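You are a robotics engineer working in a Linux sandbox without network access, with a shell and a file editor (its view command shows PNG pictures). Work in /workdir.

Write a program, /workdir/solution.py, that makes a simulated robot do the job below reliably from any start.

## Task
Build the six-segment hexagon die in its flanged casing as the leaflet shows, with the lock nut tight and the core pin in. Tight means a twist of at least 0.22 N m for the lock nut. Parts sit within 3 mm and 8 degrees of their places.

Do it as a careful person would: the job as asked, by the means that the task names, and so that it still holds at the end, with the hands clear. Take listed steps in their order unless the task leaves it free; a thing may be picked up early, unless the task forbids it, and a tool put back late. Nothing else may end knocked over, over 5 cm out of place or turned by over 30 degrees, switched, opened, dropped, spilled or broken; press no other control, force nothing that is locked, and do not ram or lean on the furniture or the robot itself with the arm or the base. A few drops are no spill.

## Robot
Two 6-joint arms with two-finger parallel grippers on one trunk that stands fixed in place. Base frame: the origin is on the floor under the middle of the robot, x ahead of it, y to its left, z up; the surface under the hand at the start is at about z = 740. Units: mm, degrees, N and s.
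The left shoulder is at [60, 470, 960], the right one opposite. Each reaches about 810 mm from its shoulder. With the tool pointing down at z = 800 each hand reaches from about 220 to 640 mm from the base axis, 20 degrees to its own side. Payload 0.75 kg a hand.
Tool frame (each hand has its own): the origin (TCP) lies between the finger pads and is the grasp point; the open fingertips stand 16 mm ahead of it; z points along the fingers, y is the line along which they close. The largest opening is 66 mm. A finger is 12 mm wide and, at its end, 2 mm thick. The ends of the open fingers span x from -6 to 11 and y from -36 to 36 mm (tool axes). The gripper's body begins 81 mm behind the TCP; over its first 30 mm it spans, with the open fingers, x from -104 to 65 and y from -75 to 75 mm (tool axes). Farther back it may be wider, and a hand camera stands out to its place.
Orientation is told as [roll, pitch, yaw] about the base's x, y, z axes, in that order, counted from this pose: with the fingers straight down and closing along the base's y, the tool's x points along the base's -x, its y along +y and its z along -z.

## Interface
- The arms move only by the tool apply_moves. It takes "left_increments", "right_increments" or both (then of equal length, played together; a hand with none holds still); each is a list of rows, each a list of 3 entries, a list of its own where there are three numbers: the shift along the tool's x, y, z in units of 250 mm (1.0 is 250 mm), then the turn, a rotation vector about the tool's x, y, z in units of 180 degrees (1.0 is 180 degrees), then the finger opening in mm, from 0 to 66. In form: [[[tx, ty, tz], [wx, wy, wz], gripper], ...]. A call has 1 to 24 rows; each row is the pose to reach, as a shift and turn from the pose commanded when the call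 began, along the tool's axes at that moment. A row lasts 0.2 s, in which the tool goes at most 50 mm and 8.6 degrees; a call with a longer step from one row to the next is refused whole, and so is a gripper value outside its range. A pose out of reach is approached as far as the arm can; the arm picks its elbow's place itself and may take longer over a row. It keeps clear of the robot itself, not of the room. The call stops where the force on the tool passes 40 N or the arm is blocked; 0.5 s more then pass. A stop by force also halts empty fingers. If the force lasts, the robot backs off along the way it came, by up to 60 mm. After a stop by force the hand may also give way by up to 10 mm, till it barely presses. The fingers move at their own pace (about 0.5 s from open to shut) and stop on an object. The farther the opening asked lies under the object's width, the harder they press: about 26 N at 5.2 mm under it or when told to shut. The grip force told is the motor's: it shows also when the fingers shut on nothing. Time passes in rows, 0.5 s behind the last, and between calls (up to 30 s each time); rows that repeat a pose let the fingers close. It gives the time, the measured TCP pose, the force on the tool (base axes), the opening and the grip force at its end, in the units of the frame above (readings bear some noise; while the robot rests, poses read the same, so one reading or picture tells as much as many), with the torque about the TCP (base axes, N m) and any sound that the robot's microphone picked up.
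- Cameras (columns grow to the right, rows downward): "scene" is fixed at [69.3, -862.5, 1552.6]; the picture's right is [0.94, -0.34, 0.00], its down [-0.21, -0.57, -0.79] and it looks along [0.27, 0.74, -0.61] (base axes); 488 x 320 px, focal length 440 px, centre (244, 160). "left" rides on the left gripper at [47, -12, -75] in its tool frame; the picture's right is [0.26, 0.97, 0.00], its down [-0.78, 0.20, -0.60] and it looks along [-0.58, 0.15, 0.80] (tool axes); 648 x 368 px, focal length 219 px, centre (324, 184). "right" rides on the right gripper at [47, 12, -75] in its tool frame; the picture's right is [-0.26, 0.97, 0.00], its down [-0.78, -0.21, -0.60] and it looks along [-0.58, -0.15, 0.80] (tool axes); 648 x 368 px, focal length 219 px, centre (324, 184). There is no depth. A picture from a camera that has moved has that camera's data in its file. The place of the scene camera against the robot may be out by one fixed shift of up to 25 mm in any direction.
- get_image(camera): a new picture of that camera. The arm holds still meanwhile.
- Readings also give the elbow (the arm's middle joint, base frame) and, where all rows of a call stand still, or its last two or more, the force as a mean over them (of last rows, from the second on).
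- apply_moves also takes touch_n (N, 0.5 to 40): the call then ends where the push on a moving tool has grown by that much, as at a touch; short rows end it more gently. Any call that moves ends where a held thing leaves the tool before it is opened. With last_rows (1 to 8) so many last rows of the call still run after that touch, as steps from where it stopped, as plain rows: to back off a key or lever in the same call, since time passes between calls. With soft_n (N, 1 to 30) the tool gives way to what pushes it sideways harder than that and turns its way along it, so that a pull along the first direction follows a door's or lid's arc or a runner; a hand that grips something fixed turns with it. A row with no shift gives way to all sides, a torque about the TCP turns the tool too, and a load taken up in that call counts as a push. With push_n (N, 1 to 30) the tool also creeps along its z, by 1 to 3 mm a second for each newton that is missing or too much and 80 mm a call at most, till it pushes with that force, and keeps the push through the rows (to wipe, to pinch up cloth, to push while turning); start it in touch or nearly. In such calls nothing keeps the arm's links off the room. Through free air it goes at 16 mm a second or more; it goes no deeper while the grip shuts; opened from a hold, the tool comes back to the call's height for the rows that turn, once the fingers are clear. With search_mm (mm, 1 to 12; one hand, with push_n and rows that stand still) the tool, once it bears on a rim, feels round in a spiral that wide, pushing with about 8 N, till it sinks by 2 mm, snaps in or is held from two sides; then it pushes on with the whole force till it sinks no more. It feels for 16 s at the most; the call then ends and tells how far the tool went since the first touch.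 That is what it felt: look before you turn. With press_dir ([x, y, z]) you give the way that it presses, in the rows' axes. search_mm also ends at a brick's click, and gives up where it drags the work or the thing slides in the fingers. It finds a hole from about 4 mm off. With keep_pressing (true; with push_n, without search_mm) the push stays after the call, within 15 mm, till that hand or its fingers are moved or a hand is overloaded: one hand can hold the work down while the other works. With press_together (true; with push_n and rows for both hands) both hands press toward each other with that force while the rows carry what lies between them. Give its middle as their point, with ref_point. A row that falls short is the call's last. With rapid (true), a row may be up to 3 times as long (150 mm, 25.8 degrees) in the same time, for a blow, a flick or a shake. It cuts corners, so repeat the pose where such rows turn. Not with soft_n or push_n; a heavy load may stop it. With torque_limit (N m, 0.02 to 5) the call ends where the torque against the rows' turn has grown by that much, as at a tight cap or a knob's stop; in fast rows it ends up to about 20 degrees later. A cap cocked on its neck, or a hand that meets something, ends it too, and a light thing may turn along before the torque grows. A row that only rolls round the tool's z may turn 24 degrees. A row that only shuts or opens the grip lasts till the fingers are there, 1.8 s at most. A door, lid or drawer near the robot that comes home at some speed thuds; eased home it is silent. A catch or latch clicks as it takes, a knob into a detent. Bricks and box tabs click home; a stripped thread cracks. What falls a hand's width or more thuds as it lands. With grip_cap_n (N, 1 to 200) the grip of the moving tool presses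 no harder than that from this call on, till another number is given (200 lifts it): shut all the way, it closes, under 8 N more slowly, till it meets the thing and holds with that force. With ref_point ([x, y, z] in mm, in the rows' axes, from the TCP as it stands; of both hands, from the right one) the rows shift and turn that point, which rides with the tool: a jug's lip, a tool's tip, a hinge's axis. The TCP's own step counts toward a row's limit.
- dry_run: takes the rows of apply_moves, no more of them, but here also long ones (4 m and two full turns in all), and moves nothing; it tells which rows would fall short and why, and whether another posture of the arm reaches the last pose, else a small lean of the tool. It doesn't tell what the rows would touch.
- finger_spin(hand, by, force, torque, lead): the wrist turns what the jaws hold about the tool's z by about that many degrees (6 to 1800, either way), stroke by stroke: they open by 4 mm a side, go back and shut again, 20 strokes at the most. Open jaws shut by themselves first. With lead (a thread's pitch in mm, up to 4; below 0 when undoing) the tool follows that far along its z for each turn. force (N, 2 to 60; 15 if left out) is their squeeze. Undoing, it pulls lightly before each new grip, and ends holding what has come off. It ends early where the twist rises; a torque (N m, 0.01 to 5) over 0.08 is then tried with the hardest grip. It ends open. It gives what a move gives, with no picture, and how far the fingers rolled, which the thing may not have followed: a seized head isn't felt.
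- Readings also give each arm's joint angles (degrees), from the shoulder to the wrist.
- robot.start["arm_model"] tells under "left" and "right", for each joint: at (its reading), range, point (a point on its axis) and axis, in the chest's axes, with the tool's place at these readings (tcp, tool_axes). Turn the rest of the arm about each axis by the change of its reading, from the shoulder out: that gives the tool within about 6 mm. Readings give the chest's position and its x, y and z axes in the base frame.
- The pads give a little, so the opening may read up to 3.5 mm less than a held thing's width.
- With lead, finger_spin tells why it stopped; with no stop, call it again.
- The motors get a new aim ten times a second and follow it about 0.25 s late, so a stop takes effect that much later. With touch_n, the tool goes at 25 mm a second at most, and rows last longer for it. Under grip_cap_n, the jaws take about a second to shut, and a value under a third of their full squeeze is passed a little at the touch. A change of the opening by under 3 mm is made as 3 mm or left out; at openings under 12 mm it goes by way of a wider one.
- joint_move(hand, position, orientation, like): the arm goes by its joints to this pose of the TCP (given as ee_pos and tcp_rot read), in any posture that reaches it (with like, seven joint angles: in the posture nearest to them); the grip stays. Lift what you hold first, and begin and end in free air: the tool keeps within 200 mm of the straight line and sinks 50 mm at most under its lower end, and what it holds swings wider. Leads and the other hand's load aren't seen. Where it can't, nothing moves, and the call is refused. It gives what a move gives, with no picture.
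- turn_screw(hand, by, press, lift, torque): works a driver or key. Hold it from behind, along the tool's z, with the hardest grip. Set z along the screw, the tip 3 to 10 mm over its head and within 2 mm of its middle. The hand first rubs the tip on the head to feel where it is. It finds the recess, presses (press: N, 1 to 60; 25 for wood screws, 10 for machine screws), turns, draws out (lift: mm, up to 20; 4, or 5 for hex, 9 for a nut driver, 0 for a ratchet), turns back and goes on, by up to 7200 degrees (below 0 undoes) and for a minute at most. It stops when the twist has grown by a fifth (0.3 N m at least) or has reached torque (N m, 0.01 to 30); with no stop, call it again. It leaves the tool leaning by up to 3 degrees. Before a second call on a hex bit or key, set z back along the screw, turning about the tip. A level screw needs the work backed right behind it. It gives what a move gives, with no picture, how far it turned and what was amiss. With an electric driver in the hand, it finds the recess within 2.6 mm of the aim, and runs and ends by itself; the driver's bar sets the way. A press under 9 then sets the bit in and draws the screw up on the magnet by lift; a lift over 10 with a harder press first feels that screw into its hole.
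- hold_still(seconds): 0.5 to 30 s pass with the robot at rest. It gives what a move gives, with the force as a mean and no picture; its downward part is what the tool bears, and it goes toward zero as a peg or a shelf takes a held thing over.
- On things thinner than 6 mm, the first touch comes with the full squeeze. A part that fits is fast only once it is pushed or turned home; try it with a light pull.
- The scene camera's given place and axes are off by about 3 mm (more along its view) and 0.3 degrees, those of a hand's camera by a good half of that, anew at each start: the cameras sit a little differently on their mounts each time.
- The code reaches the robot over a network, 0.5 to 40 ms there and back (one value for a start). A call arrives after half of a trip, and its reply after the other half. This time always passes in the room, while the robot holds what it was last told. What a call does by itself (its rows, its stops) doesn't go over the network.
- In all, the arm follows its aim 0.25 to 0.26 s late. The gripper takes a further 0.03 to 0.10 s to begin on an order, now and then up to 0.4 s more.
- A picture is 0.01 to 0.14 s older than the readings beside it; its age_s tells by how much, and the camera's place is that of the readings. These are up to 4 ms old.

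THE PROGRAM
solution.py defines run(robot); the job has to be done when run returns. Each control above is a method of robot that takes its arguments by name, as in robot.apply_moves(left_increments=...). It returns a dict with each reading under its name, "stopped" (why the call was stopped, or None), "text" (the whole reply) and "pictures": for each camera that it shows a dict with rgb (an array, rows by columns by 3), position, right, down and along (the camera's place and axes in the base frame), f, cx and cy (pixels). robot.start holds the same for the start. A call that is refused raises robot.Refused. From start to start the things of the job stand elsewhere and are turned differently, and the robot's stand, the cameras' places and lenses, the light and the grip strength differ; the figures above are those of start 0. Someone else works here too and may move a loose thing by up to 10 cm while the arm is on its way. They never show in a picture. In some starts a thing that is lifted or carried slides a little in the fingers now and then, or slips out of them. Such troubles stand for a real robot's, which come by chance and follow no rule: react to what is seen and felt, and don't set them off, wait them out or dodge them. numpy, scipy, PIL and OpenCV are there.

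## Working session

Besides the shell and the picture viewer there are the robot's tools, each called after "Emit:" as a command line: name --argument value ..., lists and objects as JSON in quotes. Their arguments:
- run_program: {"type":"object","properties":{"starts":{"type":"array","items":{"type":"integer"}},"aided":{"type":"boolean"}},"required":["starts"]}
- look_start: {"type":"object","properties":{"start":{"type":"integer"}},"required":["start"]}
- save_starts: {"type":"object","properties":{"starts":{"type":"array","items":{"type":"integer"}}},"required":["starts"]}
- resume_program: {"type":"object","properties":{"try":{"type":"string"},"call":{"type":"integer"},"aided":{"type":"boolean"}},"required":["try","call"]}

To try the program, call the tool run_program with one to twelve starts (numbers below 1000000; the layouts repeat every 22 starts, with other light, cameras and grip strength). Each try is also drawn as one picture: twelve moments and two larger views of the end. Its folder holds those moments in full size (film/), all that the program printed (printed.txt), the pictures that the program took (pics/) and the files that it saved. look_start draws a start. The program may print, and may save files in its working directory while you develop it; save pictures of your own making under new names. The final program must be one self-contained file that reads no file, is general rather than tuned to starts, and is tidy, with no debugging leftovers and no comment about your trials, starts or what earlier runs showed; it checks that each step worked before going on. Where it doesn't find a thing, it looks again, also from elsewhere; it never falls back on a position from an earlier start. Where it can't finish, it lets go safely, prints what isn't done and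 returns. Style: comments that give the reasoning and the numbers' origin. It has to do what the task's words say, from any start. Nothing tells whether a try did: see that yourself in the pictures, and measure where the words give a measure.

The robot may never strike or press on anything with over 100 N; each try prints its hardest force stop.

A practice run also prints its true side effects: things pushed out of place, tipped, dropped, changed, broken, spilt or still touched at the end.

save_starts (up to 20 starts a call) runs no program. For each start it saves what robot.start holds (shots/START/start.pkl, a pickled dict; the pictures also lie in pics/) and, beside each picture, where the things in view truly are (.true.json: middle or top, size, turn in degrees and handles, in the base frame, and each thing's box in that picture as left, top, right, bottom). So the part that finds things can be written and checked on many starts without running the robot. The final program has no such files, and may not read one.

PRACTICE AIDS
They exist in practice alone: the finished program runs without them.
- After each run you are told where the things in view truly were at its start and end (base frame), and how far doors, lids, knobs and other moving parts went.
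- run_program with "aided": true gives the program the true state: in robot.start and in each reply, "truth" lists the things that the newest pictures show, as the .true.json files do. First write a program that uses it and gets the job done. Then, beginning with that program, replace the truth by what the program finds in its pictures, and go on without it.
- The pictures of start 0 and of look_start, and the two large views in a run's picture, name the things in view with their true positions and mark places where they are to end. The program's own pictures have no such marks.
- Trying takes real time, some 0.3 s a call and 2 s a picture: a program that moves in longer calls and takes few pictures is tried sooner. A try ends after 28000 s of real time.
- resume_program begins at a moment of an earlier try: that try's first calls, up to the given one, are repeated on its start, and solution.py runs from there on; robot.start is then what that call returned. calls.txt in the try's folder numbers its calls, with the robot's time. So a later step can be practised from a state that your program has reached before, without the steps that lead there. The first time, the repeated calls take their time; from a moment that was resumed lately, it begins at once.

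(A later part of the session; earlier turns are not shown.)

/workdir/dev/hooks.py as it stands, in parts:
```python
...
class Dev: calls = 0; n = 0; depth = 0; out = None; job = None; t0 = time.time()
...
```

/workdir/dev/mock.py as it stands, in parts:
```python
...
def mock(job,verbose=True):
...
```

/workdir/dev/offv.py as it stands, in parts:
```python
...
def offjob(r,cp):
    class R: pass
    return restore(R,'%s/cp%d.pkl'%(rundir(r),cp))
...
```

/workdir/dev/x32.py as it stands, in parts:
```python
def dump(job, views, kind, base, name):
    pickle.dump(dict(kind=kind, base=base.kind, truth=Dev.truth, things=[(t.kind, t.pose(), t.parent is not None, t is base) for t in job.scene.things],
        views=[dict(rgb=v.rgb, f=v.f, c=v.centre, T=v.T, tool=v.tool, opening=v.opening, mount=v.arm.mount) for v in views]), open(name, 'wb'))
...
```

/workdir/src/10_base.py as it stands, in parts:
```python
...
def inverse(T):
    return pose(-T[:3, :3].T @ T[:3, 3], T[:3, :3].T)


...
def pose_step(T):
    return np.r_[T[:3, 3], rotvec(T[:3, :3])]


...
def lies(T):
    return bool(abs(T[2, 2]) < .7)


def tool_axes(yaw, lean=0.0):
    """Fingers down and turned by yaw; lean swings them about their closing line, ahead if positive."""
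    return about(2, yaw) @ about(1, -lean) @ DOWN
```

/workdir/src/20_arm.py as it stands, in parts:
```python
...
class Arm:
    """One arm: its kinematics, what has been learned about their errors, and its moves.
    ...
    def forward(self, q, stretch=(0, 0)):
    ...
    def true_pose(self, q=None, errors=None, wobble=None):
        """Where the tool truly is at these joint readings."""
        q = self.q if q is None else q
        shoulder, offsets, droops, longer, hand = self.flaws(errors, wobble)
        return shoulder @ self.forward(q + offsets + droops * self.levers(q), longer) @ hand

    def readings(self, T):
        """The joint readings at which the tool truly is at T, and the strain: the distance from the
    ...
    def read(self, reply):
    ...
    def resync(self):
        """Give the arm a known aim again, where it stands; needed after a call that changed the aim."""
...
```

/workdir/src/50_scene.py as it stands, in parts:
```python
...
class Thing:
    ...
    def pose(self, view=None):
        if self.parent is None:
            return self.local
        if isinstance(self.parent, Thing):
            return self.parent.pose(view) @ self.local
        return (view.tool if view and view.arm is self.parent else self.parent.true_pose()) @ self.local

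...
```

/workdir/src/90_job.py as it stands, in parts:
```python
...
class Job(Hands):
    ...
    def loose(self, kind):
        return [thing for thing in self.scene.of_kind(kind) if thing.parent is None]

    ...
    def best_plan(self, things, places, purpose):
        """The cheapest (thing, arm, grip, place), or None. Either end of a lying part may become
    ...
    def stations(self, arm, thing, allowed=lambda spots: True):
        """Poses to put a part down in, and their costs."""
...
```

```bash
cd /workdir && cat src/60_grips.py && cat src/70_bench.py
```

```text
# ---------------------------------------------------------------------------- grips

def box(x, y, z):
    return np.array([[a, b, c] for a in x for b in y for c in z], float)


PAD = np.array([3.5, 0, 12])        # the point of the tool frame that the fingertips close on
# The gripper's body as the other hand's camera shows it: the fingers' rail, the camera, and a bracket.
BODY = [box((-22, 32), (-76, 76), (-81, -130)),
        np.array([[x, y, z] for x, z in ((30, -81), (47, -72), (66, -84), (66, -120), (30, -120))
                  for y in (-30, 30)], float),
        box((-105, -20), (-28, 28), (-100, -150))]
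# For each part: the directions that the fingers may close along, the width there, the heights of the
# holds for carrying, that of the hold for building, and the most that the tool may lean in building.
# Ejector and segment are built in held so high that the fingers stay above what is in the casing already.
HOLDS = {
    "casing": (range(0, 180, 15), 50, [31.5], 31.5, 0),
    "ejector": (range(0, 180, 60), 13, [27, 38], 33, 20),
    "segment": ([0], 12, [20, 27], 26.8, 10),
    "ring": (range(0, 180, 15), 49, [10.5], 10.5, 10),
    "nut": (range(0, 180, 15), 58, [18], 18, 0),
    "pin": ([90], 12, [61], 61, 55),
}
# A part that rests awry is taken by either end or at its middle, whichever stands clear.
AWRY_HOLDS = {"ejector": [19, 5, 33], "segment": [14, 4, 24], "ring": [8, 4, 12], "nut": [18, 9], "pin": [60]}
SHANK_HOLDS = (6, 20, 36)           # along the pin's 6 mm shank, for when its head can't be got at
WEIGHTS = {"ejector": .4, "segment": .7, "ring": .7, "nut": 2.5, "pin": .3}     # N, from their volumes


def pinch(point, closing, lean, pad=PAD):
    """The tool's pose that closes on a point along this heading."""
    R = tool_axes(closing + 90, lean)
    return pose(point - R @ pad, R)


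class Grip:
    """A way to hold a part: the tool's pose in the part's frame, the width between the pads, and
    the openings before and in the grip."""

    def __init__(self, tool, width, cost, room=16, shut=0):
        self.tool, self.width, self.cost = tool, width, cost
        self.opening, self.shut = min(round(width) + room, 66), shut


def grips(thing, purpose):
    """All grips to "build" with, "carry" or "slide" a part as it rests. A leaning tool reaches farther."""
    directions, width, heights, height, most = HOLDS[thing.kind]
    to_build = purpose == "build"
    if lies(thing.pose()) and not thing.awry:
        return lying_grips(thing, purpose) if thing.kind == "pin" or not to_build else []
    ways = [(np.zeros(3), closing, width, 0) for closing in directions]
    if thing.kind == "segment" and not to_build:        # by one flank and the edge across from it
        ways += [(np.array([1.4, 2.65 * side, 0]), 60 * side, 18.4, .5) for side in (1, -1)]
    if thing.kind == "ejector" and not to_build:        # across its corners
        ways += [(np.zeros(3), closing + 30, 14.5, 1.5) for closing in directions]
    if thing.awry:                      # from any side; among other things, with the very tips and little room
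        pad = PAD + 2.5 * UP * thing.perched
        holds = [(pose(point + z * UP, about(2, closing)), width, cost + .5 * bool(k))
                 for point, closing, width, cost in ways for k, z in enumerate(AWRY_HOLDS[thing.kind])]
        if thing.kind in ("segment", "ejector"):        # by its two ends
            holds.append((pose(thing.shape.middle, about(1, 90)), thing.shape.height, 1))
        if thing.kind == "pin":
            holds += [(pose(z * UP, about(2, 90)), 6, 2) for z in SHANK_HOLDS]
        return [Grip(frame @ pinch(np.zeros(3), flip, lean, pad), width, cost, 9)
                for frame, width, cost in holds for flip in (0, 180) for lean in range(0, 360, 10)]
    pad = PAD * [thing.kind != "nut", 1, 1]     # the nut must be on the axis that the wrist rolls about
    return [Grip(pinch(point + z * UP, closing + flip, lean, pad), width, cost + abs(lean) / 12 + k)
            for point, closing, width, cost in ways for flip in (0, 180)
            for k, z in enumerate([height] if to_build else heights)
            for lean in (range(-most, most + 1, 5) if to_build else range(-60, 61, 5))]


def lying_grips(thing, purpose):
    """Level pinches with the fingertips close to the table. As the tool swings over, a pinch across
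    the part stands it up, and one on its two ends rolls it. A segment squirts out of the first kind
    unless it lies on its inner face, with its widest edges on top; half shut, it will do for sliding."""
    T, shape, ways, found = thing.pose(), thing.shape, [], []
    axis = heading(T[:3, 2])
    across = thing.corners() @ about(2, axis)[:, 1]
    if thing.kind != "segment" or T[2, 0] > .9:
        ways.append((apply(T, (shape.height - 8) * UP), axis + 90, np.ptp(across), 0))
    elif purpose == "slide":
        aside = (across.max() + across.min()) / 2 - thing.middle() @ about(2, axis)[:, 1]
        ways.append((thing.middle() + aside * about(2, axis)[:, 1], axis + 90, np.ptp(across) - 1, np.ptp(across) - 5))
    if thing.kind != "pin":
        ways.append((thing.middle(), axis, shape.height, 0))
    elif purpose != "build":
        ways += [(apply(T, z * UP), axis + 90, 6, 0) for z in SHANK_HOLDS]
    for point, closing, width, shut in ways:
        for flip in (0, 180):
            for lean in range(-55, 56, 5):
                tool = pinch(point, closing + flip, lean)
                tool = raised(tool, TABLE + 1.3 - apply(tool, FEELER)[:, 2].min())
                found.append(Grip(inverse(T) @ tool, width, abs(lean) / 60 + 2 * (width < 8), 12, shut))
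    return found


def gripper(opening):
    """The gripper's convex pieces, as corners in the tool frame; the fingers come last."""
    return BODY + [on_finger(hull, side, opening) for hull in (FINGER_ROOT, FEELER) for side in (1, -1)]


@functools.lru_cache
def gripper_faces(opening):
    return [ConvexHull(piece).equations for piece in gripper(opening)]


# ---------------------------------------------------------------------------- looking round

# Where the left hand takes the first pictures (x, y, z, yaw, lean); the right one mirrors it.
# Together they show each spot of the bench about five times, and the postures differ a lot,
# since that is what shows the arm's errors.
SURVEY = [(280, 320, 905, -80, 0), (420, 260, 930, 0, 5), (500, 150, 910, 60, -8), (410, 160, 910, 10, -10),
          (450, 120, 900, 5, 28), (435, 10, 900, -40, 42), (310, 10, 900, -85, -5), (280, 10, 900, -25, -5),
          (290, 150, 920, 0, -12)]
TALLEST = 72.0                      # the standing core pin; the kits beside the mat are no taller
# Shares of a part's edges that must show: to be found from afar, from close by, and to be still there.
SURE, SEEN, THERE = .56, .42, .28


class Bench:
    """The work place as the robot knows it: looking, searching and getting about."""

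    def __init__(self, robot):
        self.robot = robot
        self.arms = [Arm(robot, "left"), Arm(robot, "right")]
        self.scene = Scene(self.arms)
        self.mat = self.leaflet = None
        self.lost = []                  # parts that are not where they were thought to be
        self.busy = set(self.arms)      # the arms that are not parked
        self.mirages = []               # what looked like a part from afar and was none
        self.misses = []                # the tool's poses in grips that failed

    def look(self, arm):
        return View(arm, self.robot.get_image(camera=arm.name)["pictures"][arm.name])

    # -- getting about

    def tops(self, a, b, within):
        """Height of the tallest thing near the line from a to b."""
        top = TABLE + TALLEST * any(p[2] < TABLE + 120 and inside(self.mat, p) < -10 for p in (a, b))
        for thing in self.scene.things:
            if not isinstance(thing.parent, Arm) and off_line(thing.middle(), a, b) < within + thing.shape.radius:
                top = max(top, thing.corners()[:, 2].max())
        return top

    def over(self, arm, T, top):
        """T, raised till the hand and what it holds clear this height, and drawn in to be in reach."""
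        points = np.concatenate(gripper(arm.grip) + [apply(t.local, t.shape.hull) for t in [arm.held] if t])
        lift = max(top + 16 - apply(T, points)[:, 2].min(), 0)
        inward = (arm.shoulder - T[:3, 3]) * [1, 1, 0]
        for back in range(0, 120, 6):
            high = pose(lift * UP + back * inward / norm(inward)) @ T
            if arm.joints_for(high, 8) is not None:
                return high
        raise Trouble("out of the %s arm's reach" % arm.name)

    def travel(self, arm, T):
        """Up, across and down to T, with the other arm out of the way."""
        for other in self.busy - {arm}:
            self.park(other)
        self.busy.add(arm)
        now = arm.true_pose()
        top = self.tops(now[:3, 3], T[:3, 3], 75)
        for extra in range(0, 121, 15):     # as low as the gripper's body allows all along the way
            stops = [self.over(arm, P, top + extra) for P in (now, T)]
            way = [arm.true_pose(q) for q in arm.line(*map(arm.joints_for, stops))]
            if all(self.clearance(P, arm.grip, arm.held) > 12 for P in way):
                break
        for stop in stops + [T]:
            if norm(arm.miss(stop)) > (1 if stop is T else 6):
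                arm.move(stop, 120 if arm.held else 200)

    def park(self, arm):
        """The hand waits high up at its own side."""
        if arm.true_pose()[2, 3] < TABLE + 120:
            arm.move(self.over(arm, arm.true_pose(), TABLE + 90))
        arm.move(pose([260, arm.side * 430, 1000], tool_axes(0)))
        self.busy.discard(arm)

    def clearance(self, T, opening, but):
        """The gap between the gripper at T and the table, the leaflet and all things `but` one.
        The fingertips may come right down to the table."""
        pieces = [apply(T, piece) for piece in gripper(opening)]
        body, points = np.concatenate(pieces[:len(BODY)]), []
        gap = np.concatenate(pieces[:-2])[:, 2].min() - TABLE if pieces[-1][:, 2].min() > TABLE else 0
        if self.leaflet is not None:
            gap = min(gap, leaflet_gap(self.leaflet, np.concatenate(pieces)).min() - 5)
            off_mat = body[inside(self.mat, body) < -40]
            gap = min(gap, off_mat[:, 2].min(initial=np.inf) - TABLE - TALLEST + 10)
        for thing in self.scene.things:
            if thing is not but and not isinstance(thing.parent, Arm) and norm(thing.middle() - T[:3, 3]) < 260:
                skin = apply(inverse(T) @ thing.pose(), thing.shape.skin)
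                if thing.kind == "block" and but and but.parent is None and lies(but.local):
                    # To get at a part that has rolled against the light block, a finger's sloping back may nudge it.
                    skin = skin[(np.abs(skin[:, 1]) < opening / 2 + 5) | (skin[:, 2] < -25)]
                points.append(skin)
        for faces in gripper_faces(opening) if points and gap > 0 else []:
            gap = min(gap, (np.concatenate(points) @ faces[:, :3].T + faces[:, 3]).max(1).min(initial=np.inf))
        return gap

    # -- looking

    def look_from(self, arm, T):
        self.travel(arm, T)
        if arm.grip < 66 and not arm.held:
            arm.fingers(66)
        return self.look(arm)

    def survey(self, shift=0):
        poses = [(arm, pose([x - shift, arm.side * (y + shift), z], tool_axes(arm.side * (yaw + shift), lean)))
                 for arm in self.arms for x, y, z, yaw, lean in SURVEY]
        return [self.look_from(arm, T) for arm, T in poses if arm.joints_for(T, 10) is not None]

    def get_bearings(self):
        """Takes the first pictures; finds the cameras' mounts, the arms' errors and the parts."""
        for arm in self.arms:
            arm.resync()
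            self.park(arm)
        views = self.survey()
        for arm in self.arms:
            fit_mount(arm, [view for view in views if view.arm is arm])
            fit_green(arm, [view for view in views if view.arm is arm])
        spots = self.scene.rough_out(views)
        self.mat, self.leaflet = find_mat(views)
        # The parts that stand free settle the arms' errors. The rest are then easier to see.
        windows = [(spot[:2] - 12, spot[:2] + 12, False, 1) for spot in spots]
        for groups in ([windows], [windows, [(*BENCH, False)]]):
            self.scene = Scene(self.arms)
            for group in groups:
                finds = [find for window in group for find in self.candidates(views, *window)]
                for score, kind, T in sorted(finds, key=lambda find: -find[0]):
                    if score > .22 and self.is_news(kind, T):
                        self.scene.add(Thing(kind, T))
            self.scene.adjust(views, self.scene.things, WIDE)
        self.scene.things = [thing for thing in self.scene.things if self.scene.support(views, thing) > SURE]
        self.mat, self.leaflet = find_mat(views)
        self.take_stock(views, *BENCH)

    def missing(self):
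        return [kind for kind, count in WANTED.items() if len(self.scene.of_kind(kind)) < count]

    def is_news(self, kind, T):
        """Whether such a part is missing, and there is room for it at T."""
        find = Thing(kind, T)
        points = np.r_[find.corners(), [find.middle()]]
        in_block = kind == "pin" and not lies(T)
        for thing in self.scene.things:
            if thing.parent is None and not (in_block and thing.kind == "block") and (
                    inside(outline_of(thing.corners()), points).max() > 3
                    or inside(outline_of(points), thing.middle()) > 0):
                return False
        known = any(kind == other and norm(find.middle() - place) < 8 for other, place in self.mirages)
        return kind in self.missing() and not known and leaflet_gap(self.leaflet, T[None, :3, 3])[0] > 5

    def candidates(self, views, low, high, lying, keep=6):
        """Matches (score, kind, pose) for the missing parts, standing or lying, within a rectangle."""
        found = []
        for kind in self.missing():
            shape, lift = SHAPES[kind], PIN_FOOT * (kind == "pin")
            for rest in LYING.get(kind, []) if lying else [pose(lift * UP)]:
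                hidden = SHAPES["block"].height if lift and not lying else 0
                for score, T in sweep(views, shape, rest, low, high, hidden, keep + WANTED[kind] * (keep > 1)):
                    # Brass in the shade may look dark, but steel never looks yellow.
                    brass = brassiness(views, shape, T) > .4
                    found.append((score - .08 * (brass != (kind in BRASS)) * (1 + brass), kind, T))
        return found

    def take_stock(self, views, low, high):
        """Looks into the likeliest matches for the missing parts; most parts stand, so those come first."""
        finds = []
        for lying, least, keep in ((False, .3, 6), (True, .17, 30)):       # any long edge matches a lying part
            finds = sorted(finds + self.candidates(views, low, high, lying, keep), key=lambda find: -find[0])
            for score, kind, T in [find for find in finds if self.is_news(*find[1:])][:6 + keep]:
                if score > least and self.is_news(kind, T):
                    self.inspect(views, self.scene.add(Thing(kind, T)))
        for pin in self.scene.of_kind("pin"):
            if pin.parent is None and not lies(pin.local) and not self.scene.of_kind("block"):
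                self.find_block(views, pin)

    def find_block(self, views, pin):
        """The block is only in the way. The pin stands 21 mm off its middle."""
        shape, foot = SHAPES["block"], pin.local[:3, 3] * [1, 1, 0] + TABLE * UP
        poses = [pose(foot, about(2, yaw)) @ pose([-21, 0, 0]) for yaw in range(0, 360, 3)]
        scores = match(views, shape, poses, grid((-2, -2), (2, 2), 1).reshape(-1, 3)).max(1)
        self.scene.adjust(views, [self.scene.add(Thing("block", poses[scores.argmax()]))], fresh=False)

    def inspect(self, views, thing):
        """Keeps a find if these pictures leave no doubt; else closer ones tell what is there, if anything."""
        self.scene.adjust(views, [thing], fresh=False)
        support, place = self.scene.support(views, thing), thing.middle()
        if support > SURE and thing.local[2, 2] > .9:
            return
        close = self.look_at(place, 75, (0, 50, -50)) if support > .3 else []
        self.scene.things.remove(thing)
        if close:                       # the known neighbours show where the camera truly was
            self.scene.adjust(close, [t for t in self.scene.things if norm(t.middle() - place) < 150], WIDE)
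        finds = [find for lying in (False, True)
                 for find in self.candidates(close, place[:2] - 15, place[:2] + 15, lying, 1)]
        for _, kind, T in sorted(finds, key=lambda find: -find[0])[:1]:
            if self.is_news(kind, T):
                find = self.scene.add(Thing(kind, T))
                # The mat's border and the other kits beyond it may look much like a part, except in colour.
                brass = kind in BRASS and brassiness(close, find.shape, T, find.shape.height, .65) > .55
                if self.confirm(close, find) > (SEEN if brass or inside(self.mat, place) > 5 else SURE):
                    return
                self.scene.things.remove(find)
        self.mirages.append((thing.kind, place))

    def look_at(self, point, distance, sides):
        """Pictures of a point from about this far before the fingers, from several sides."""
        arm = min(self.arms, key=lambda a: norm(point - a.shoulder) + 40 * (a not in self.busy) + 150 * bool(a.held))
        outward, views = heading(point - arm.shoulder), []
        for side in sides:
            turn = -side * arm.side * np.sign(outward * arm.side + .1)
            for lean in range(0, 61, 10):
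                R = about(2, outward) @ about(1, -lean) @ about(2, turn) @ DOWN
                T = pose(point + 20 * UP - distance * R[:, 2], R)
                if arm.joints_for(T, 15) is not None and self.clearance(T, 66, None) > 12:
                    views.append(self.look_from(arm, T))
                    break
        return views

    def confirm(self, views, thing):
        """Fits a thing on the table to close pictures, and gives its support. A segment looks much the same
        when it is turned by 120 degrees or lies on another face, and the nut and a lying pin end for end.
        So those poses are tried too."""
        place, rests = thing.middle()[:2], ([np.eye(4)] + LYING["segment"]) * (thing.kind == "segment")
        others = [T for rest in rests for _, T in sweep(views, thing.shape, rest, place - 9, place + 9, keep=1)]
        if thing.kind == "nut":
            others = [upended(thing)]
        elif thing.kind == "pin" and lies(thing.local):
            others = [spun(thing.local, thing.middle(), 180)]
        # An upturned nut shows all the edges of an upright one and more, so it wins a draw.
        margin = -.03 if thing.kind == "nut" and not thing.awry else .08
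        return self.scene.track(views, thing, [1.5, 1.5, 0, 0, 0, 3], others=others, margin=margin)

    def forget(self, thing):
        """A part is not where it was thought to be. The casing is kept for the sake of what is in it."""
        self.lost.append((thing.kind, thing.middle() * [1, 1, 0] + TABLE * UP))
        if thing.kind != "casing":
            block = self.scene.of_kind("block") * (thing.kind == "pin" and thing.parent is None and not lies(thing.local))
            self.scene.things = [t for t in self.scene.things if t not in [thing] + block]

    def search(self, kind, views, low, high):
        """Whether a part that has been moved, dropped or overlooked turns up in these pictures."""
        self.mirages = []
        if kind == "casing" and kind not in self.missing():
            return self.find_casing(views, low, high)
        self.scene.adjust(views, self.scene.things)
        self.take_stock(views, np.maximum(low, BENCH[0]), np.minimum(high, BENCH[1]))
        return kind not in self.missing()

    def find_perched(self, kind, base, likely):
        """Looks for a dropped part on, in and against another thing, and at some `likely` poses.
        Gives it if it is there."""
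        known = self.scene.family(base)
        views = self.look_at(base.middle(), 70, (0, 60, -60, 120))
        if len(views) < 2:
            return None
        self.scene.adjust(views, known)
        for view in views:
            for other in self.scene.things:
                view.blank(*self.scene.project(view, other, *self.scene.in_sight(view, other))[:2])
        thing, fits = self.scene.add(Thing(kind, pose())), []
        for T in perches(views, thing.shape, known) + likely:
            self.scene.put(thing, T, spread=PERCHED)
            self.scene.adjust(views, [thing], CLOSE, fresh=False)
            fits.append((self.scene.support(views, thing), thing.local))
        support, T = max(fits, key=lambda fit: fit[0])
        rest = resting(kind, T)
        gaps = norm(apply(T, thing.shape.hull)[:, None] - apply(rest, thing.shape.hull), axis=2)
        thing.perched = bool(gaps.min(1).max() > 2.5)
        if thing.perched:
            self.scene.put(thing, x_down(kind, T), spread=PERCHED)
        else:                           # it merely touches the other thing
            self.scene.put(thing, rest)
        if support > SURE:
            return thing
        self.scene.things.remove(thing)

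    def find_casing(self, views, low, high):
        """Finds the casing again. Of its two ways round, that nearer to the last one is taken."""
        casing = self.scene.of_kind("casing")[0]
        before = casing.local
        for _, T in sweep(views, casing.shape, np.eye(4), low, high, keep=2):
            self.scene.put(casing, T @ pose(R=about(2, 180 * (T[:3, 0] @ before[:3, 0] < 0))))
            close = self.look_at(casing.middle(), 90, (0, 50))
            if close and self.confirm(close, casing) > SEEN:
                return True
        self.scene.put(casing, before)
        return False
```

```bash
cd /workdir && cat dev/mock.py dev/t60.py dev/mc2.py dev/build.sh dev/drops.py; ls runs/036_start121 | head -80 | tr '\n' ' '; grep -h "robot's body" runs/*/log.txt | wc -l;  grep -l "robot's body" runs/*/log.txt
```

```text
# an ideal arm for offline tests of motion
exec(open('/workdir/dev/offv.py').read())
def mock(job,verbose=True):
    def send(self,aims,_send=Arm.send):
        def play(rows,**o):
            last=np.eye(4)
            for i,r in enumerate(rows):
                T=step_pose(np.r_[np.array(r[0])*250,np.array(r[1])*180]); s=pose_step(inverse(last)@T); last=T
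                if norm(s[:3])>50 or norm(s[3:])>8.6: print('REFUSED row',i+1,norm(s[:3]),norm(s[3:]))
            return dict(stopped=None,text='')
        self.play=play; A=np.array(aims)
        if verbose: print('  send',len(aims),'to',self.true_pose(A[-1]+self.sag(A[-1]))[:3,3],'q',A[-1],'min q4 %.0f'%A[:,4].min(),'max step',np.abs(np.diff(np.r_[[self.aim],A],axis=0)).max(0))
        _send(self,aims); self.q=self.aim+self.sag(self.aim)
    Arm.send=send
def goto(arm,T): arm.q=arm.joints_for(T); arm.aim=arm.q-arm.sag(arm.q)
exec(open('/workdir/dev/mock.py').read())
import time
def chain(job,kind,n=6):
    for i in range(n):
        t0=time.time()
        seats=np.array([job.casing.pose()@s for s in job.seats(kind)])
        things=sorted(job.loose(kind),key=lambda t:not lies(t.local))[:1]
        p=job.best_plan(things,dict.fromkeys(job.builders(),(seats,np.zeros(len(seats)))),'build')
        if p: print('  BUILD',brief(p),'%.1fs'%(time.time()-t0)); return i
        t=things[0]
        p=job.best_plan([t],{a:job.stations(a,t) for a in job.arms},'carry')
        if not p: print('  none',brief(t)); return None
        print('  carry',brief(p),'->',brief(p[3]),'zz %.1f'%p[3][2,2],'%.1fs'%(time.time()-t0))
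        job.scene.put(t,resting(kind,p[3]))
if __name__=='__main__':
    job=offjob(sys.argv[1],int(sys.argv[2])); chain(job,sys.argv[3])
# Monte Carlo: mc2.py kind seed run... ; a part that has come to rest on or against the casing
exec(open('/workdir/dev/mock.py').read())
import io
Dev.out=io.StringIO(); kind=sys.argv[1]; rng=np.random.default_rng(int(sys.argv[2])); tot={}; fails=[]
def play(job):
    job.pick=lambda arm,t,g:(setattr(job,'_g',(arm,t,g)),setattr(t,'perched',False))
    job.set_down=lambda arm,place:job.scene.put(job._g[1],resting(job._g[1].kind,place))
    job.slide=lambda arm,t,g,place:job.scene.put(t,place)
    job.slide_die=lambda s:job.scene.put(job.casing,pose(s*[1,1,0])@job.casing.local)
    job.build_in=lambda arm,t: job.scene.put(t,t.seat,job.casing,SEATED)
    for i in range(14):
        try:
            aw=[t for t in job.scene.things if t.awry]
            job.shift(aw) if aw else job.build(kind)
        except Trouble: return None
        if job.f.parent is not None: return i
def settle(job,shape):
    c=job.casing.middle(); cells=grid(c[:2]-110,c[:2]+110,.5)+TABLE*UP; rel=np.full(cells.shape[:2],TABLE)
    for t in job.scene.things:
        if norm(t.middle()-c)<130:
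            m=norm((cells-t.middle())[...,:2],axis=-1)<t.shape.radius
            h=t.shape.relief(apply(inverse(t.pose()),cells[m])); rel[m]=np.maximum(rel[m],(h>0)*(h+t.pose()[2,3]))
    pts=np.r_[shape.points,shape.skin]-shape.middle
    def z(R,p):
        q=pts@R.T; i=np.clip(np.rint((q[:,:2]+p-cells[0,0,:2])*2).astype(int),0,440); return (rel[i[:,0],i[:,1]]-q[:,2]).max()
    while True:
        R=Rotation.random(random_state=rng).as_matrix(); a=rng.uniform(0,7); p=c[:2]+rng.uniform(15,52)*np.array([np.cos(a),np.sin(a)]); h=z(R,p); bad=0
        while bad<150:
            R2=rot(rng.normal(size=3)*2)@R; p2=p+rng.normal(size=2)*.4; h2=z(R2,p2)
            if h2<h-.02-.25*norm(p2-p): R,p,h,bad=R2,p2,h2,0
            else: bad+=1
        yield pose([*p,h],R)@pose(-shape.middle)
for r in sys.argv[3:]:
    cps=[c for c in sorted(int(f.split('cp')[-1][:-4]) for f in glob.glob(rundir(r)+'/cp*.pkl')) if c<9000 and offjob(r,c).to_do()[0]==kind and offjob(r,c).loose(kind)]
    res=[]
    for c in rng.choice(cps,2):
        gen=settle(offjob(r,c),SHAPES[kind])
        for k in range(4):
            job=offjob(r,c); T=next(gen); job.scene.things.remove(job.loose(kind)[0]); job.lost=[]
            rest=resting(kind,T); f=job.f=Thing(kind,T); f.perched=bool(norm(apply(T,f.shape.hull)[:,None]-apply(rest,f.shape.hull),axis=2).min(1).max()>2.5)
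            f.local=x_down(kind,T) if f.perched else rest
            job.scene.add(f); d=f.middle()-job.casing.local[:3,3]; desc='(%s %d r%d z%d zz%.1f xz%.1f)'%(r[-2:],c,norm(d[:2]),d[2],T[2,2],T[2,0]); T0=f.local.copy()
            n=play(job); key='flat' if d[2]<8 else 'lean' if d[2]<24 else 'top'; tot.setdefault(key,[0,0])[n is None]+=1
            if n is None: fails.append(desc); pickle.dump((r,c,T0,key),open('/tmp/mcf_%s_%d.pkl'%(sys.argv[2],len(fails)),'wb'))
print(tot,' '.join(fails))
#!/bin/bash
# build.sh [checkpoint] [extra file]
cd /workdir; cat src/*.py dev/hooks.py > solution.py
[ -n "$1" ] && [ "$1" != - ] && echo "RESUME='$1'" >> solution.py
[ -n "$2" ] && cat $2 >> solution.py
python3 -m py_compile solution.py
class Inj: plan = None; left = 4; P_EARLY = .2; P_OVER = .04; W = {'segment': .55, 'ejector': 1.5, 'ring': .8, 'nut': .8, 'pin': 2.6}
_attach = Hands.attach
def attach(self, arm, thing, grip):
    _attach(self, arm, thing, grip)
    u = Inj.rng.random() / Inj.W[thing.kind]; Inj.plan = None
    if Inj.left > 0 and u < Inj.P_EARLY: Inj.plan = ('t', Dev.clock + Inj.rng.uniform(1, 5.5))
    elif Inj.left > 0 and u < Inj.P_EARLY + Inj.P_OVER: Inj.plan = ('c', Inj.rng.uniform(5, 45))
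Hands.attach = attach
_play = Arm.play
def play(self, rows, **o):
    k = None
    if Inj.plan and self.held and not o and rows[0][2] < 5:
        if Inj.plan[0] == 't': k = max(int((Inj.plan[1] - Dev.clock) / .2), 0)
        else:
            T = self.true_pose(); c = Dev.job.casing.middle()
            d = [norm((apply(T @ step_pose(np.r_[np.array(r[0]) * 250, np.array(r[1]) * 180]) @ self.held.local, self.held.shape.middle) - c)[:2]) for r in rows]
            k = next((i for i, x in enumerate(d) if x < Inj.plan[1]), 99)
    if k is None or k >= len(rows): return _play(self, rows, **o)
    Inj.plan = None; Inj.left -= 1; w = min(self.width + 8, 66)
    rows = rows[:k] + [[r[0], r[1], w] for r in (rows[k:] + [rows[-1]] * 2)[:2]]
    _play(self, rows); _play(self, [[[0, 0, 0], [0, 0, 0], 0.]] * 4)
    log('DROP', brief(self.held), 'casing', Dev.job.casing.middle(), 'open %.1f' % self.opening)
    self.reply = dict(self.reply, stopped='dropped'); return self.reply
Arm.play = play
def EXTRA(job):
    Inj.rng = np.random.default_rng(int(job.robot.start['pictures']['left']['rgb'].sum()) + Dev.calls)
    job.run()
calls.txt cp116.pkl cp148.pkl cp186.pkl cp218.pkl cp235.pkl cp248.pkl cp286.pkl cp289.pkl cp294.pkl cp299.pkl cp303.pkl cp308.pkl cp56.pkl cp84.pkl film film.png log.txt pics printed.txt solution.py survey.pkl v019.pkl v020.pkl v021.pkl v022.pkl v023.pkl v024.pkl v025.pkl v026.pkl v027.pkl v028.pkl v029.pkl v030.pkl v031.pkl v032.pkl v033.pkl v034.pkl v035.pkl v036.pkl v037.pkl v038.pkl v039.pkl v040.pkl v041.pkl v042.pkl v043.pkl v044.pkl v045.pkl v046.pkl v047.pkl v048.pkl v049.pkl v050.pkl v051.pkl v052.pkl v053.pkl v054.pkl v055.pkl v056.pkl v057.pkl v058.pkl v059.pkl v060.pkl v061.pkl 6
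runs/036_start121/log.txt
```

```bash
cd /workdir && cat dev/offv.py | head -60; sed -n 284,300p runs/036_start121/calls.txt | cut -c1-400; cat dev/hooks.py | head -120
```

```text
# offline: job at a checkpoint, and views by number from a run's pictures
exec(open('/workdir/dev/lib.py').read())
exec(open('/workdir/dev/hooks.py').read()); Dev.out=sys.stdout; Dev.quiet=True
def rundir(r): return glob.glob('/workdir/runs/%s*'%r)[0]
def offjob(r,cp):
    class R: pass
    return restore(R,'%s/cp%d.pkl'%(rundir(r),cp))
def offviews(job,r,ns,opening=66):
    d=rundir(r)+'/pics/'; fs=sorted([f for f in os.listdir(d) if f.endswith('png') and not f.startswith('000')],key=lambda f:int(f.split('_')[0]))
    st=pickle.load(open(rundir(r)+'/survey.pkl','rb'))[0]
    class R: start=st
    out=[]
    for n in ns:
        f=fs[n-1]; name=f[:-4].split('_')[1]; arm=[a for a in job.arms if a.name==name][0]; j=json.load(open(d+f[:-3]+'json')); j['rgb']=cv2.imread(d+f)[:,:,::-1].copy()
        q0=arm.q; arm.q=arm.solve(camera_pose(j)@inverse(Arm(R,name).mount)); arm.opening=opening; v=View(arm,j); v.no=n; out.append(v); arm.q=q0
    return out
def show(job,views,things,centre,z=2.5,h=70,cols=4):
    ims=[]
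    for v in views:
        c=v.pixels(apply(inverse(v.T),centre)); x,y=(np.clip(c,h,v.size-h)-h).astype(int)
        im=cv2.resize((255*(v.rgb[y:y+2*h,x:x+2*h,::-1]/255.)**.8).astype(np.uint8),None,fx=z,fy=z,interpolation=cv2.INTER_CUBIC)
        for t in things:
            for u in (job.scene.project(v,t,*job.scene.in_sight(v,t))[0]-[x,y]+.5)*z-.5: cv2.circle(im,(int(round(u[0])),int(round(u[1]))),0,(0,0,255),-1)
        ims.append(im)
    cv2.imwrite('/workdir/v/a.png',montage(ims,cols))
284 494.9 s apply_moves
285 496.5 s apply_moves
286 496.5 s get_image
287 500.5 s apply_moves
288 501.2 s apply_moves
289 502.0 s joint_move
290 504.3 s apply_moves
291 508.8 s apply_moves
292 511.4 s apply_moves
293 512.1 s apply_moves
294 512.8 s joint_move
295 515.2 s apply_moves
296 519.7 s apply_moves
297 522.0 s apply_moves
298 522.8 s apply_moves
299 523.5 s joint_move
300 525.9 s apply_moves


# ======================= dev hooks
import pickle, os, time, traceback, functools
np.set_printoptions(precision=1, suppress=True, linewidth=200, floatmode='fixed')
class Dev: calls = 0; n = 0; depth = 0; out = None; job = None; t0 = time.time()
def log(*a):
    a = [x if isinstance(x, str) else str(x) for x in a]
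    print('%4d %4.0fs' % (Dev.calls, Dev.clock), ' ' * Dev.depth, *a, file=Dev.out, flush=True)
Dev.wait = {}; Dev.cnt = {}; Dev.clock = 0; Dev.truth = None
class Spy:
    def __init__(s, r): s.r = r; s.start = r.start; s.Refused = r.Refused
    def __getattr__(s, k):
        f = getattr(s.r, k)
        def g(**kw):
            Dev.calls += 1
            if time.time() - Dev.t0 > 3000: raise RuntimeError('dev time cap')
            t = time.time(); rep = f(**kw); Dev.wait[k] = Dev.wait.get(k, 0) + time.time() - t; Dev.cnt[k] = Dev.cnt.get(k, 0) + 1
            Dev.clock = rep.get('clock', Dev.clock); Dev.truth = rep.get('truth')
            if rep.get('stopped') and 'left the tool' in rep['stopped']: log('SLIP at', *[(a.true_pose()[:3, 3], a.held.kind) for a in Dev.job.arms if a.held], rep['left_ee_pos'], rep['right_ee_pos'])
            if rep.get('stopped') or k in ('finger_spin',) or any(w in rep['text'] for w in ('thud', 'click', 'crack', 'short by', 'sound')): log('!!', k, ' | '.join(l for l in rep['text'].split('\n') if not l.startswith(('left_', 'right_', 'chest', 'clock')))[:500])
            return rep
        return g
def brief(x):
    if isinstance(x, Arm): return x.name
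    if isinstance(x, Thing): return '%s@%s' % (x.kind, x.middle())
    if isinstance(x, Grip): return 'grip(lean %d w %.0f)' % (np.degrees(np.arccos(np.clip(-x.tool[2, 2], -1, 1))) + .5, x.width)
    if isinstance(x, np.ndarray) and x.shape == (4, 4): return '%s y%.0f' % (x[:3, 3], heading(x[:3, 0]))
    if isinstance(x, (tuple, list)): return '(' + ','.join(brief(y) for y in x[:3]) + ')'
    if isinstance(x, View): return 'v%d' % x.no
    if callable(x) or isinstance(x, dict): return ""
    if isinstance(x, float): return '%.2f' % x
    return str(x)
def traced(cls, name, after=None):
    f = getattr(cls, name)
    @functools.wraps(f)
    def g(self, *a, **k):
        log('>', name, *[brief(x) for x in a]); Dev.depth += 1
        try: r = f(self, *a, **k)
        except Trouble as e: log('TROUBLE', e); raise
        finally: Dev.depth -= 1
        if r is not None or after: log('<', name, brief(r), after(self, *a) if after else '')
        return r
    setattr(cls, name, g)
_look = Bench.look
def look(self, arm):
    v = _look(self, arm); Dev.n += 1; v.no = Dev.n; return v
Bench.look = look
_adjust = Scene.adjust
def adjust(self, views, things, *a, **kw):
    before = [(t.local.copy()) for t in things]; tool = [v.tool.copy() for v in views]
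    _adjust(self, views, things, *a, **kw)
    if not Dev.quiet: report(self, views, things, before, tool)
Dev.quiet = False
_track = Scene.track
def track(self, views, thing, *a, **kw):
    things = [t for t in self.things if norm(t.middle() - thing.middle()) < 150]; before = [(t.local.copy()) for t in things]; tool = [v.tool.copy() for v in views]
    Dev.quiet = True; r = _track(self, views, thing, *a, **kw); Dev.quiet = False
    report(self, views, things, before, tool); return r
Scene.track = track
def report(self, views, things, before, tool):
    if len(views) > 3 and len(things) < 3: return
    sup = [self.support(views, t) if len(views) < 4 and (isinstance(t.parent, Arm) or t.parent is None and norm(t.middle() - views[-1].tool[:3, 3]) < 110) else 0 for t in things]
    msg = ' '.join('%s %.2f d%.1f' % (t.kind[:3] + ('*' if isinstance(t.parent, Arm) else ''), s, norm(apply(t.local, t.shape.hull) - apply(b, t.shape.hull), axis=1).max()) for t, b, s in zip(things, before, sup) if s > 0)
    log('adj v%d' % views[-1].no, 'tool', pose_step(inverse(tool[-1]) @ views[-1].tool), msg)
    if len(views) <= 3:
        for v in views:
            if v.arm.held: log('   held', pose_step(pose(-PAD) @ v.arm.held.local @ pose(R=np.diag([1, -1, -1]))), 'open %.1f' % v.opening)
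            if getattr(Dev, 'truth', None) and (v.arm.held or any(isinstance(t.parent, Thing) for t in things)):
                tr = Dev.truth['things'] if isinstance(Dev.truth, dict) else Dev.truth
                c = [t for t in tr if t['name'] == 'flanged casing']
                if c and len(things) > 1:
                    off = self.of_kind('casing')[0].middle() - c[0]['centre']; msg = ''
                    for t in things:
                        if isinstance(t.parent, Arm) or t.parent is not None and not v.arm.held and t is self.things[-1]:
                            k = [u for u in tr if u['name'].endswith(t.kind)]
                            if k: u = min(k, key=lambda u: norm(u['centre'] + off - t.middle(v))); msg += ' %s z%d t%d%s' % (t.kind[:3], u['centre'][2], u['tilt'], (t.middle(v) - off - u['centre']))
                    log('   truth', msg)
            pickle.dump(dict(rgb=v.rgb, f=v.f, c=v.centre, T=v.T, tool=v.tool, opening=v.opening, mount=v.arm.mount, things=[(t.kind, t.pose(v), type(t.parent).__name__) for t in self.things]), open('v%03d.pkl' % v.no, 'wb'))
Scene.adjust = adjust
_move = Arm.move
def move(self, T, speed=200., free=True):
    d = norm(self.miss(T)[:3]); _move(self, T, speed, free)
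    if speed < 100: log('mv %.0f%s miss' % (d, '' if free else ' c'), self.miss(T), 'F', np.array(self.reply[self.name + '_wrist_force']))
Arm.move = move
_fingers = Arm.fingers
def fingers(self, o):
    _fingers(self, o); log('fingers %.0f -> %.1f' % (o, self.opening), self.reply[self.name + '_grasp_force'])
Arm.fingers = fingers
for n in 'survey inspect search confirm forget find_casing find_perched'.split(): traced(Bench, n)
for n in 'pick set_down slide'.split(): traced(Hands, n)
for n in 'place_casing slide_die shift build insert let_go screw feel tighten grip_nut free_hand seek fell_on drag shows_in_seat'.split(): traced(Job, n)
traced(Job, 'sink', lambda s, arm, T, *a: arm.miss(T))
_survey = Bench.survey
def survey(self, shift=0):
    views = _survey(self, shift)
    if self.mat is None:
        pickle.dump((self.robot.start, [(v.arm.name, '', dict(rgb=v.rgb, f=v.f, cx=v.centre[0] + .5, cy=v.centre[1] + .5), v.q, v.opening) for v in views]), open('survey.pkl', 'wb'))
    return views
Bench.survey = survey
def tr(name):
    t = Dev.truth['things'] if isinstance(Dev.truth, dict) else Dev.truth
    return [(*map(int, u['centre']), int(u['yaw']), u['tilt']) for u in t or [] if u['name'].endswith(name)]
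def checkpoint(job):
    for a in job.arms: a.robot = None; a.reply = {k: v for k, v in a.reply.items() if k != 'pictures'}
    r = job.robot; job.robot = None; sh = [t.shape for t in job.scene.things]
    state = dict(arms=[{k: v for k, v in a.__dict__.items() if k != 'held'} for a in job.arms], cov=job.scene.cov, busy=[a.name for a in job.busy], n=Dev.n, calls=Dev.calls,
                 things=[(t.kind, t.local, t.index, t.parent is not None, t.seat, t.perched) for t in job.scene.things], rest={k: v for k, v in job.__dict__.items() if k not in ('arms', 'scene', 'busy', 'robot', 'get_bearings', 'shaken')})
    pickle.dump(state, open('cp%d.pkl' % Dev.calls, 'wb')); log('CHECKPOINT', Dev.calls, 'slack', *['%.2f' % x for a in job.arms for x in a.slack])
    job.robot = r
    for a in job.arms: a.robot = r
def restore(robot, path):
    st = pickle.load(open(os.path.join('/workdir', path), 'rb')); job = Job.__new__(Job); job.__dict__.update(st['rest']); job.robot = robot; job.arms = []
    for d in st['arms']:
        a = Arm.__new__(Arm); a.__dict__.update(d); a.robot = robot; a.held = None; job.arms.append(a)
    job.scene = Scene(job.arms); job.scene.cov = st['cov']; job.busy = {a for a in job.arms if a.name in st['busy']}
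    job.shaken = []; job.__dict__.setdefault('lost', []); job.__dict__.setdefault('surveys', 0); job.__dict__.setdefault('misses', []); job.__dict__.setdefault('idle', [.07]); job.__dict__.setdefault('twist', 0); job.__dict__.setdefault('mirages', [])
    for k, l, i, p, *seat in st['things']:
        t = Thing(k, l, p); t.index = i; job.scene.things.append(t)
        if p and not seat:
```

```bash
cd /workdir && cat > /tmp/a1.py <<'E'
exec(open('/workdir/dev/mock.py').read())
import io
Dev.out=io.StringIO()
np.set_printoptions(precision=1,suppress=True,linewidth=200)
for cp in (286,289,294,299,303,308):
    job=offjob('036_start121',cp)
    t=[t for t in job.loose('segment') if lies(t.local)][0]
    for a in job.arms: print(cp,a.name,'now',a.true_pose()[:3,3],'z',a.true_pose()[:3,2]*100,'x',a.true_pose()[:3,0]*100,'wrist',a.true_pose()[:3,3]-a.links[2]*a.true_pose()[:3,2],'q',a.q) if a.name=='left' else 0
    p=job.best_plan([t],{a:job.stations(a,t) for a in job.arms},'carry')
    T=t.pose()@p[2].tool; a=p[1]
    print('   plan',a.name,T[:3,3],'z',T[:3,2]*100,'x',T[:3,0]*100,'wrist',T[:3,3]-a.links[2]*T[:3,2],'q',a.readings(T), 'axis',t.pose()[:3,2]*100, 'x', t.pose()[:3,0]*100)
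print(job.arms[0].links, job.arms[0].shoulder, job.mat)
E
OMP_NUM_THREADS=1 python3 /tmp/a1.py 2>&1 | tail -30
```

```text
286 left now [ 211.8  169.8  840.9] z [   0.2   -0.0 -100.0] x [ 39.8  91.8   0.1] wrist [  211.4   169.8  1040.7] q [-64.2  11.7 120.6   3.5  47.1  50.2]
   plan left [ 212.0  166.4  759.4] z [ -0.1   8.7 -99.6] x [-1.2 99.6  8.7] wrist [ 212.2  149.0  958.4] q (array([-65.6,  26.2, 118.3,   6.6,  39.5,  22.3]), array( 360.5)) axis [100.0   1.2  -0.0] x [  1.0 -86.6  50.0]
289 left now [ 211.3  163.9  835.5] z [ -0.6   9.1 -99.6] x [-0.8 99.6  9.1] wrist [  212.5   145.8  1034.4] q [-65.7  15.7 115.8   5.8  52.8  23.4]
   plan left [ 212.0  171.2  761.0] z [ -0.3  25.9 -96.6] x [  1.2 -96.6 -25.9] wrist [ 212.6  119.5  953.9] q (array([ -67.5,   29.9,  112.0,   10.5,   51.6, -162.2]), array( 386.7)) axis [100.0   1.2  -0.0] x [  1.0 -86.6  50.0]
294 left now [ 211.3  161.0  839.4] z [ -0.6  25.3 -96.7] x [  1.0 -96.7 -25.3] wrist [  212.5   110.5  1032.7] q [ -68.0   20.5  108.4    9.2   64.4 -160.7]
   plan left [ 212.1  162.7  758.1] z [ -0.5  42.3 -90.6] x [-1.1 90.6 42.3] wrist [ 213.1   78.2  939.1] q (array([-69.6,  36.7, 102.0,  12.9,  64.5,  14.9]), array( 425.9)) axis [100.0   1.2  -0.0] x [  1.0 -86.6  50.0]
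299 left now [ 212.5  148.9  834.0] z [ -0.5  41.8 -90.9] x [-0.9 90.9 41.8] wrist [  213.4    65.4  1015.5] q [-70.1  28.7  98.0  12.0  76.2  16.6]
   plan left [ 212.0  166.4  759.4] z [ -0.1   8.7 -99.6] x [-1.2 99.6  8.7] wrist [ 212.2  149.0  958.4] q (array([-65.6,  26.2, 118.3,   6.6,  39.5,  22.3]), array( 360.5)) axis [100.0   1.2  -0.0] x [  1.0 -86.6  50.0]
303 left now [ 212.3  161.8  835.5] z [ -0.3   8.6 -99.6] x [-1.0 99.6  8.6] wrist [  212.8   144.7  1034.5] q [-65.7  15.9 115.6   5.8  52.5  23.2]
   plan left [ 212.0  171.2  761.0] z [ -0.3  25.9 -96.6] x [  1.2 -96.6 -25.9] wrist [ 212.6  119.5  953.9] q (array([ -67.5,   29.9,  112.0,   10.5,   51.6, -162.2]), array( 386.7)) axis [100.0   1.2  -0.0] x [  1.0 -86.6  50.0]
308 left now [ 212.6  162.4  837.6] z [ -0.3  25.6 -96.7] x [  1.0 -96.7 -25.6] wrist [  213.1   111.2  1030.7] q [ -67.8   20.7  108.5    9.5   64.1 -160.8]
   plan left [ 212.1  162.7  758.1] z [ -0.5  42.3 -90.6] x [-1.1 90.6 42.3] wrist [ 213.1   78.2  939.1] q (array([-69.6,  36.7, 102.0,  12.9,  64.5,  14.9]), array( 425.9)) axis [100.0   1.2  -0.0] x [  1.0 -86.6  50.0]
(np.float64(305.84710232402074), np.float64(299.9013671192581), np.float64(199.75499993742335)) [  59.9  469.9  959.9] [[  -1.0    0.0  224.0]
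 [   0.0    1.0 -256.0]
 [  -0.0   -1.0 -300.0]
 [   0.1   -1.0 -339.9]
 [   1.0   -0.0 -800.0]
 [   0.7    0.7 -625.1]
 [   0.9    0.4 -680.2]]
```

```bash
cd /workdir && cat > dev/probe.py <<'E'


def run(robot):
    import pickle, re
    arm = Arm(robot, 'left'); arm.resync()
    out = []
    for y in (0, 90, 170, 250, 330):
        for z in (760, 800, 860):
            for yaw in (0, 45, 90, -45, -90, 180):
                for lean in (-30, 0, 30):
                    if z != 760 and (lean or abs(yaw) == 45): continue
                    origin = arm.forward(arm.aim); xs = np.arange(380, 140, -10)
                    Ts = [pose([x, y, z], tool_axes(yaw, lean)) for x in xs]
                    steps = [pose_step(inverse(origin) @ T) for T in Ts]
                    rows = [[(s[:3] / 250).tolist(), (s[3:] / 180).tolist(), 40.] for s in steps]
                    try: text = robot.dry_run(left_increments=rows)['text']
                    except robot.Refused as e: text = 'REFUSED ' + str(e)
                    out.append((y, z, yaw, lean, text))
                    if len(out) < 4: print(text)
    pickle.dump(out, open('probe.pkl', 'wb'))
E
cat src/10_base.py src/20_arm.py dev/probe.py > solution.py && python3 -m py_compile solution.py
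```

```text
(no output)
```

Emit:
run_program --starts '[0]'

```text
start 0: the program ran to its end; ended at 2 s after 131 calls; force stops 0; side effects: none; picture: runs/037_start0/film.png
truly, at the start (base frame, mm): flanged casing middle [333.0, -122.0, 757.0], turned 169.0 degrees; hex ejector middle [540.0, 58.0, 759.0], turned 121.0 degrees; carbide segment middle [384.0, -45.0, 754.0], turned 35.0 degrees; carbide segment middle [460.0, 226.0, 754.0], turned -21.0 degrees; carbide segment middle [518.0, 276.0, 754.0], turned 130.0 degrees; carbide segment middle [551.0, 22.0, 754.0], turned 65.0 degrees; carbide segment middle [336.0, -6.0, 754.0], turned -152.0 degrees; carbide segment middle [453.0, 38.0, 754.0], turned 98.0 degrees; clamp ring middle [400.0, 194.0, 748.0], turned -173.0 degrees; core pin middle [556.0, -133.0, 779.0], turned -100.0 degrees; lock nut middle [428.0, -212.0, 755.0], turned 102.0 degrees; pin block middle [559.0, -112.0, 753.0], turned -100.0 degrees; blue piercing punch middle [510.0, 421.0, 779.0], turned -90.0 degrees; keeper disc middle [390.0, 475.0, 748.0], turned -75.0 degrees; thumb nut middle [285.0, 500.0, 748.0], turned -90.0 degrees; punch stand middle [510.0, 465.0, 752.0], turned -90.0 degrees
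truly, at the end (base frame, mm): flanged casing middle [333.0, -122.0, 757.0], turned 169.0 degrees; hex ejector middle [540.0, 58.0, 759.0], turned 121.0 degrees; carbide segment middle [384.0, -45.0, 754.0], turned 35.0 degrees; carbide segment middle [460.0, 226.0, 754.0], turned -21.0 degrees; carbide segment middle [518.0, 276.0, 754.0], turned 130.0 degrees; carbide segment middle [551.0, 22.0, 754.0], turned 65.0 degrees; carbide segment middle [336.0, -6.0, 754.0], turned -152.0 degrees; carbide segment middle [453.0, 38.0, 754.0], turned 98.0 degrees; clamp ring middle [400.0, 194.0, 748.0], turned -173.0 degrees; core pin middle [556.0, -133.0, 779.0], turned -100.0 degrees; lock nut middle [428.0, -212.0, 755.0], turned 102.0 degrees; pin block middle [559.0, -112.0, 753.0], turned -100.0 degrees; blue piercing punch middle [510.0, 421.0, 779.0], turned -90.0 degrees; keeper disc middle [390.0, 475.0, 748.0], turned -75.0 degrees; thumb nut middle [285.0, 500.0, 748.0], turned -90.0 degrees; punch stand middle [510.0, 465.0, 752.0], turned -90.0 degrees
left hand would fall short: row 1, 2, 3, 4, 5, 6, 21, 22, 23, 24 (row 1: joint 2 at its end (1 is at the shoulder); short by 44.0 mm and 5.0 degrees; no clear posture reaches the last pose from here)
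left hand would fall short: row 16, 17, 18, 19, 20, 21, 22, 23, 24 (row 16: the arm would meet the robot's body; short by 7.0 mm and 0.0 degrees; no clear posture reaches the last pose from here)
left hand would fall short: row 12, 13, 14, 15, 16, 17, 18, 19, 20, 21, 22, 23, 24 (row 12: the arm would meet the robot's body; short by 6.0 mm and 0.0 degrees; no clear posture reaches the last pose from here)
```

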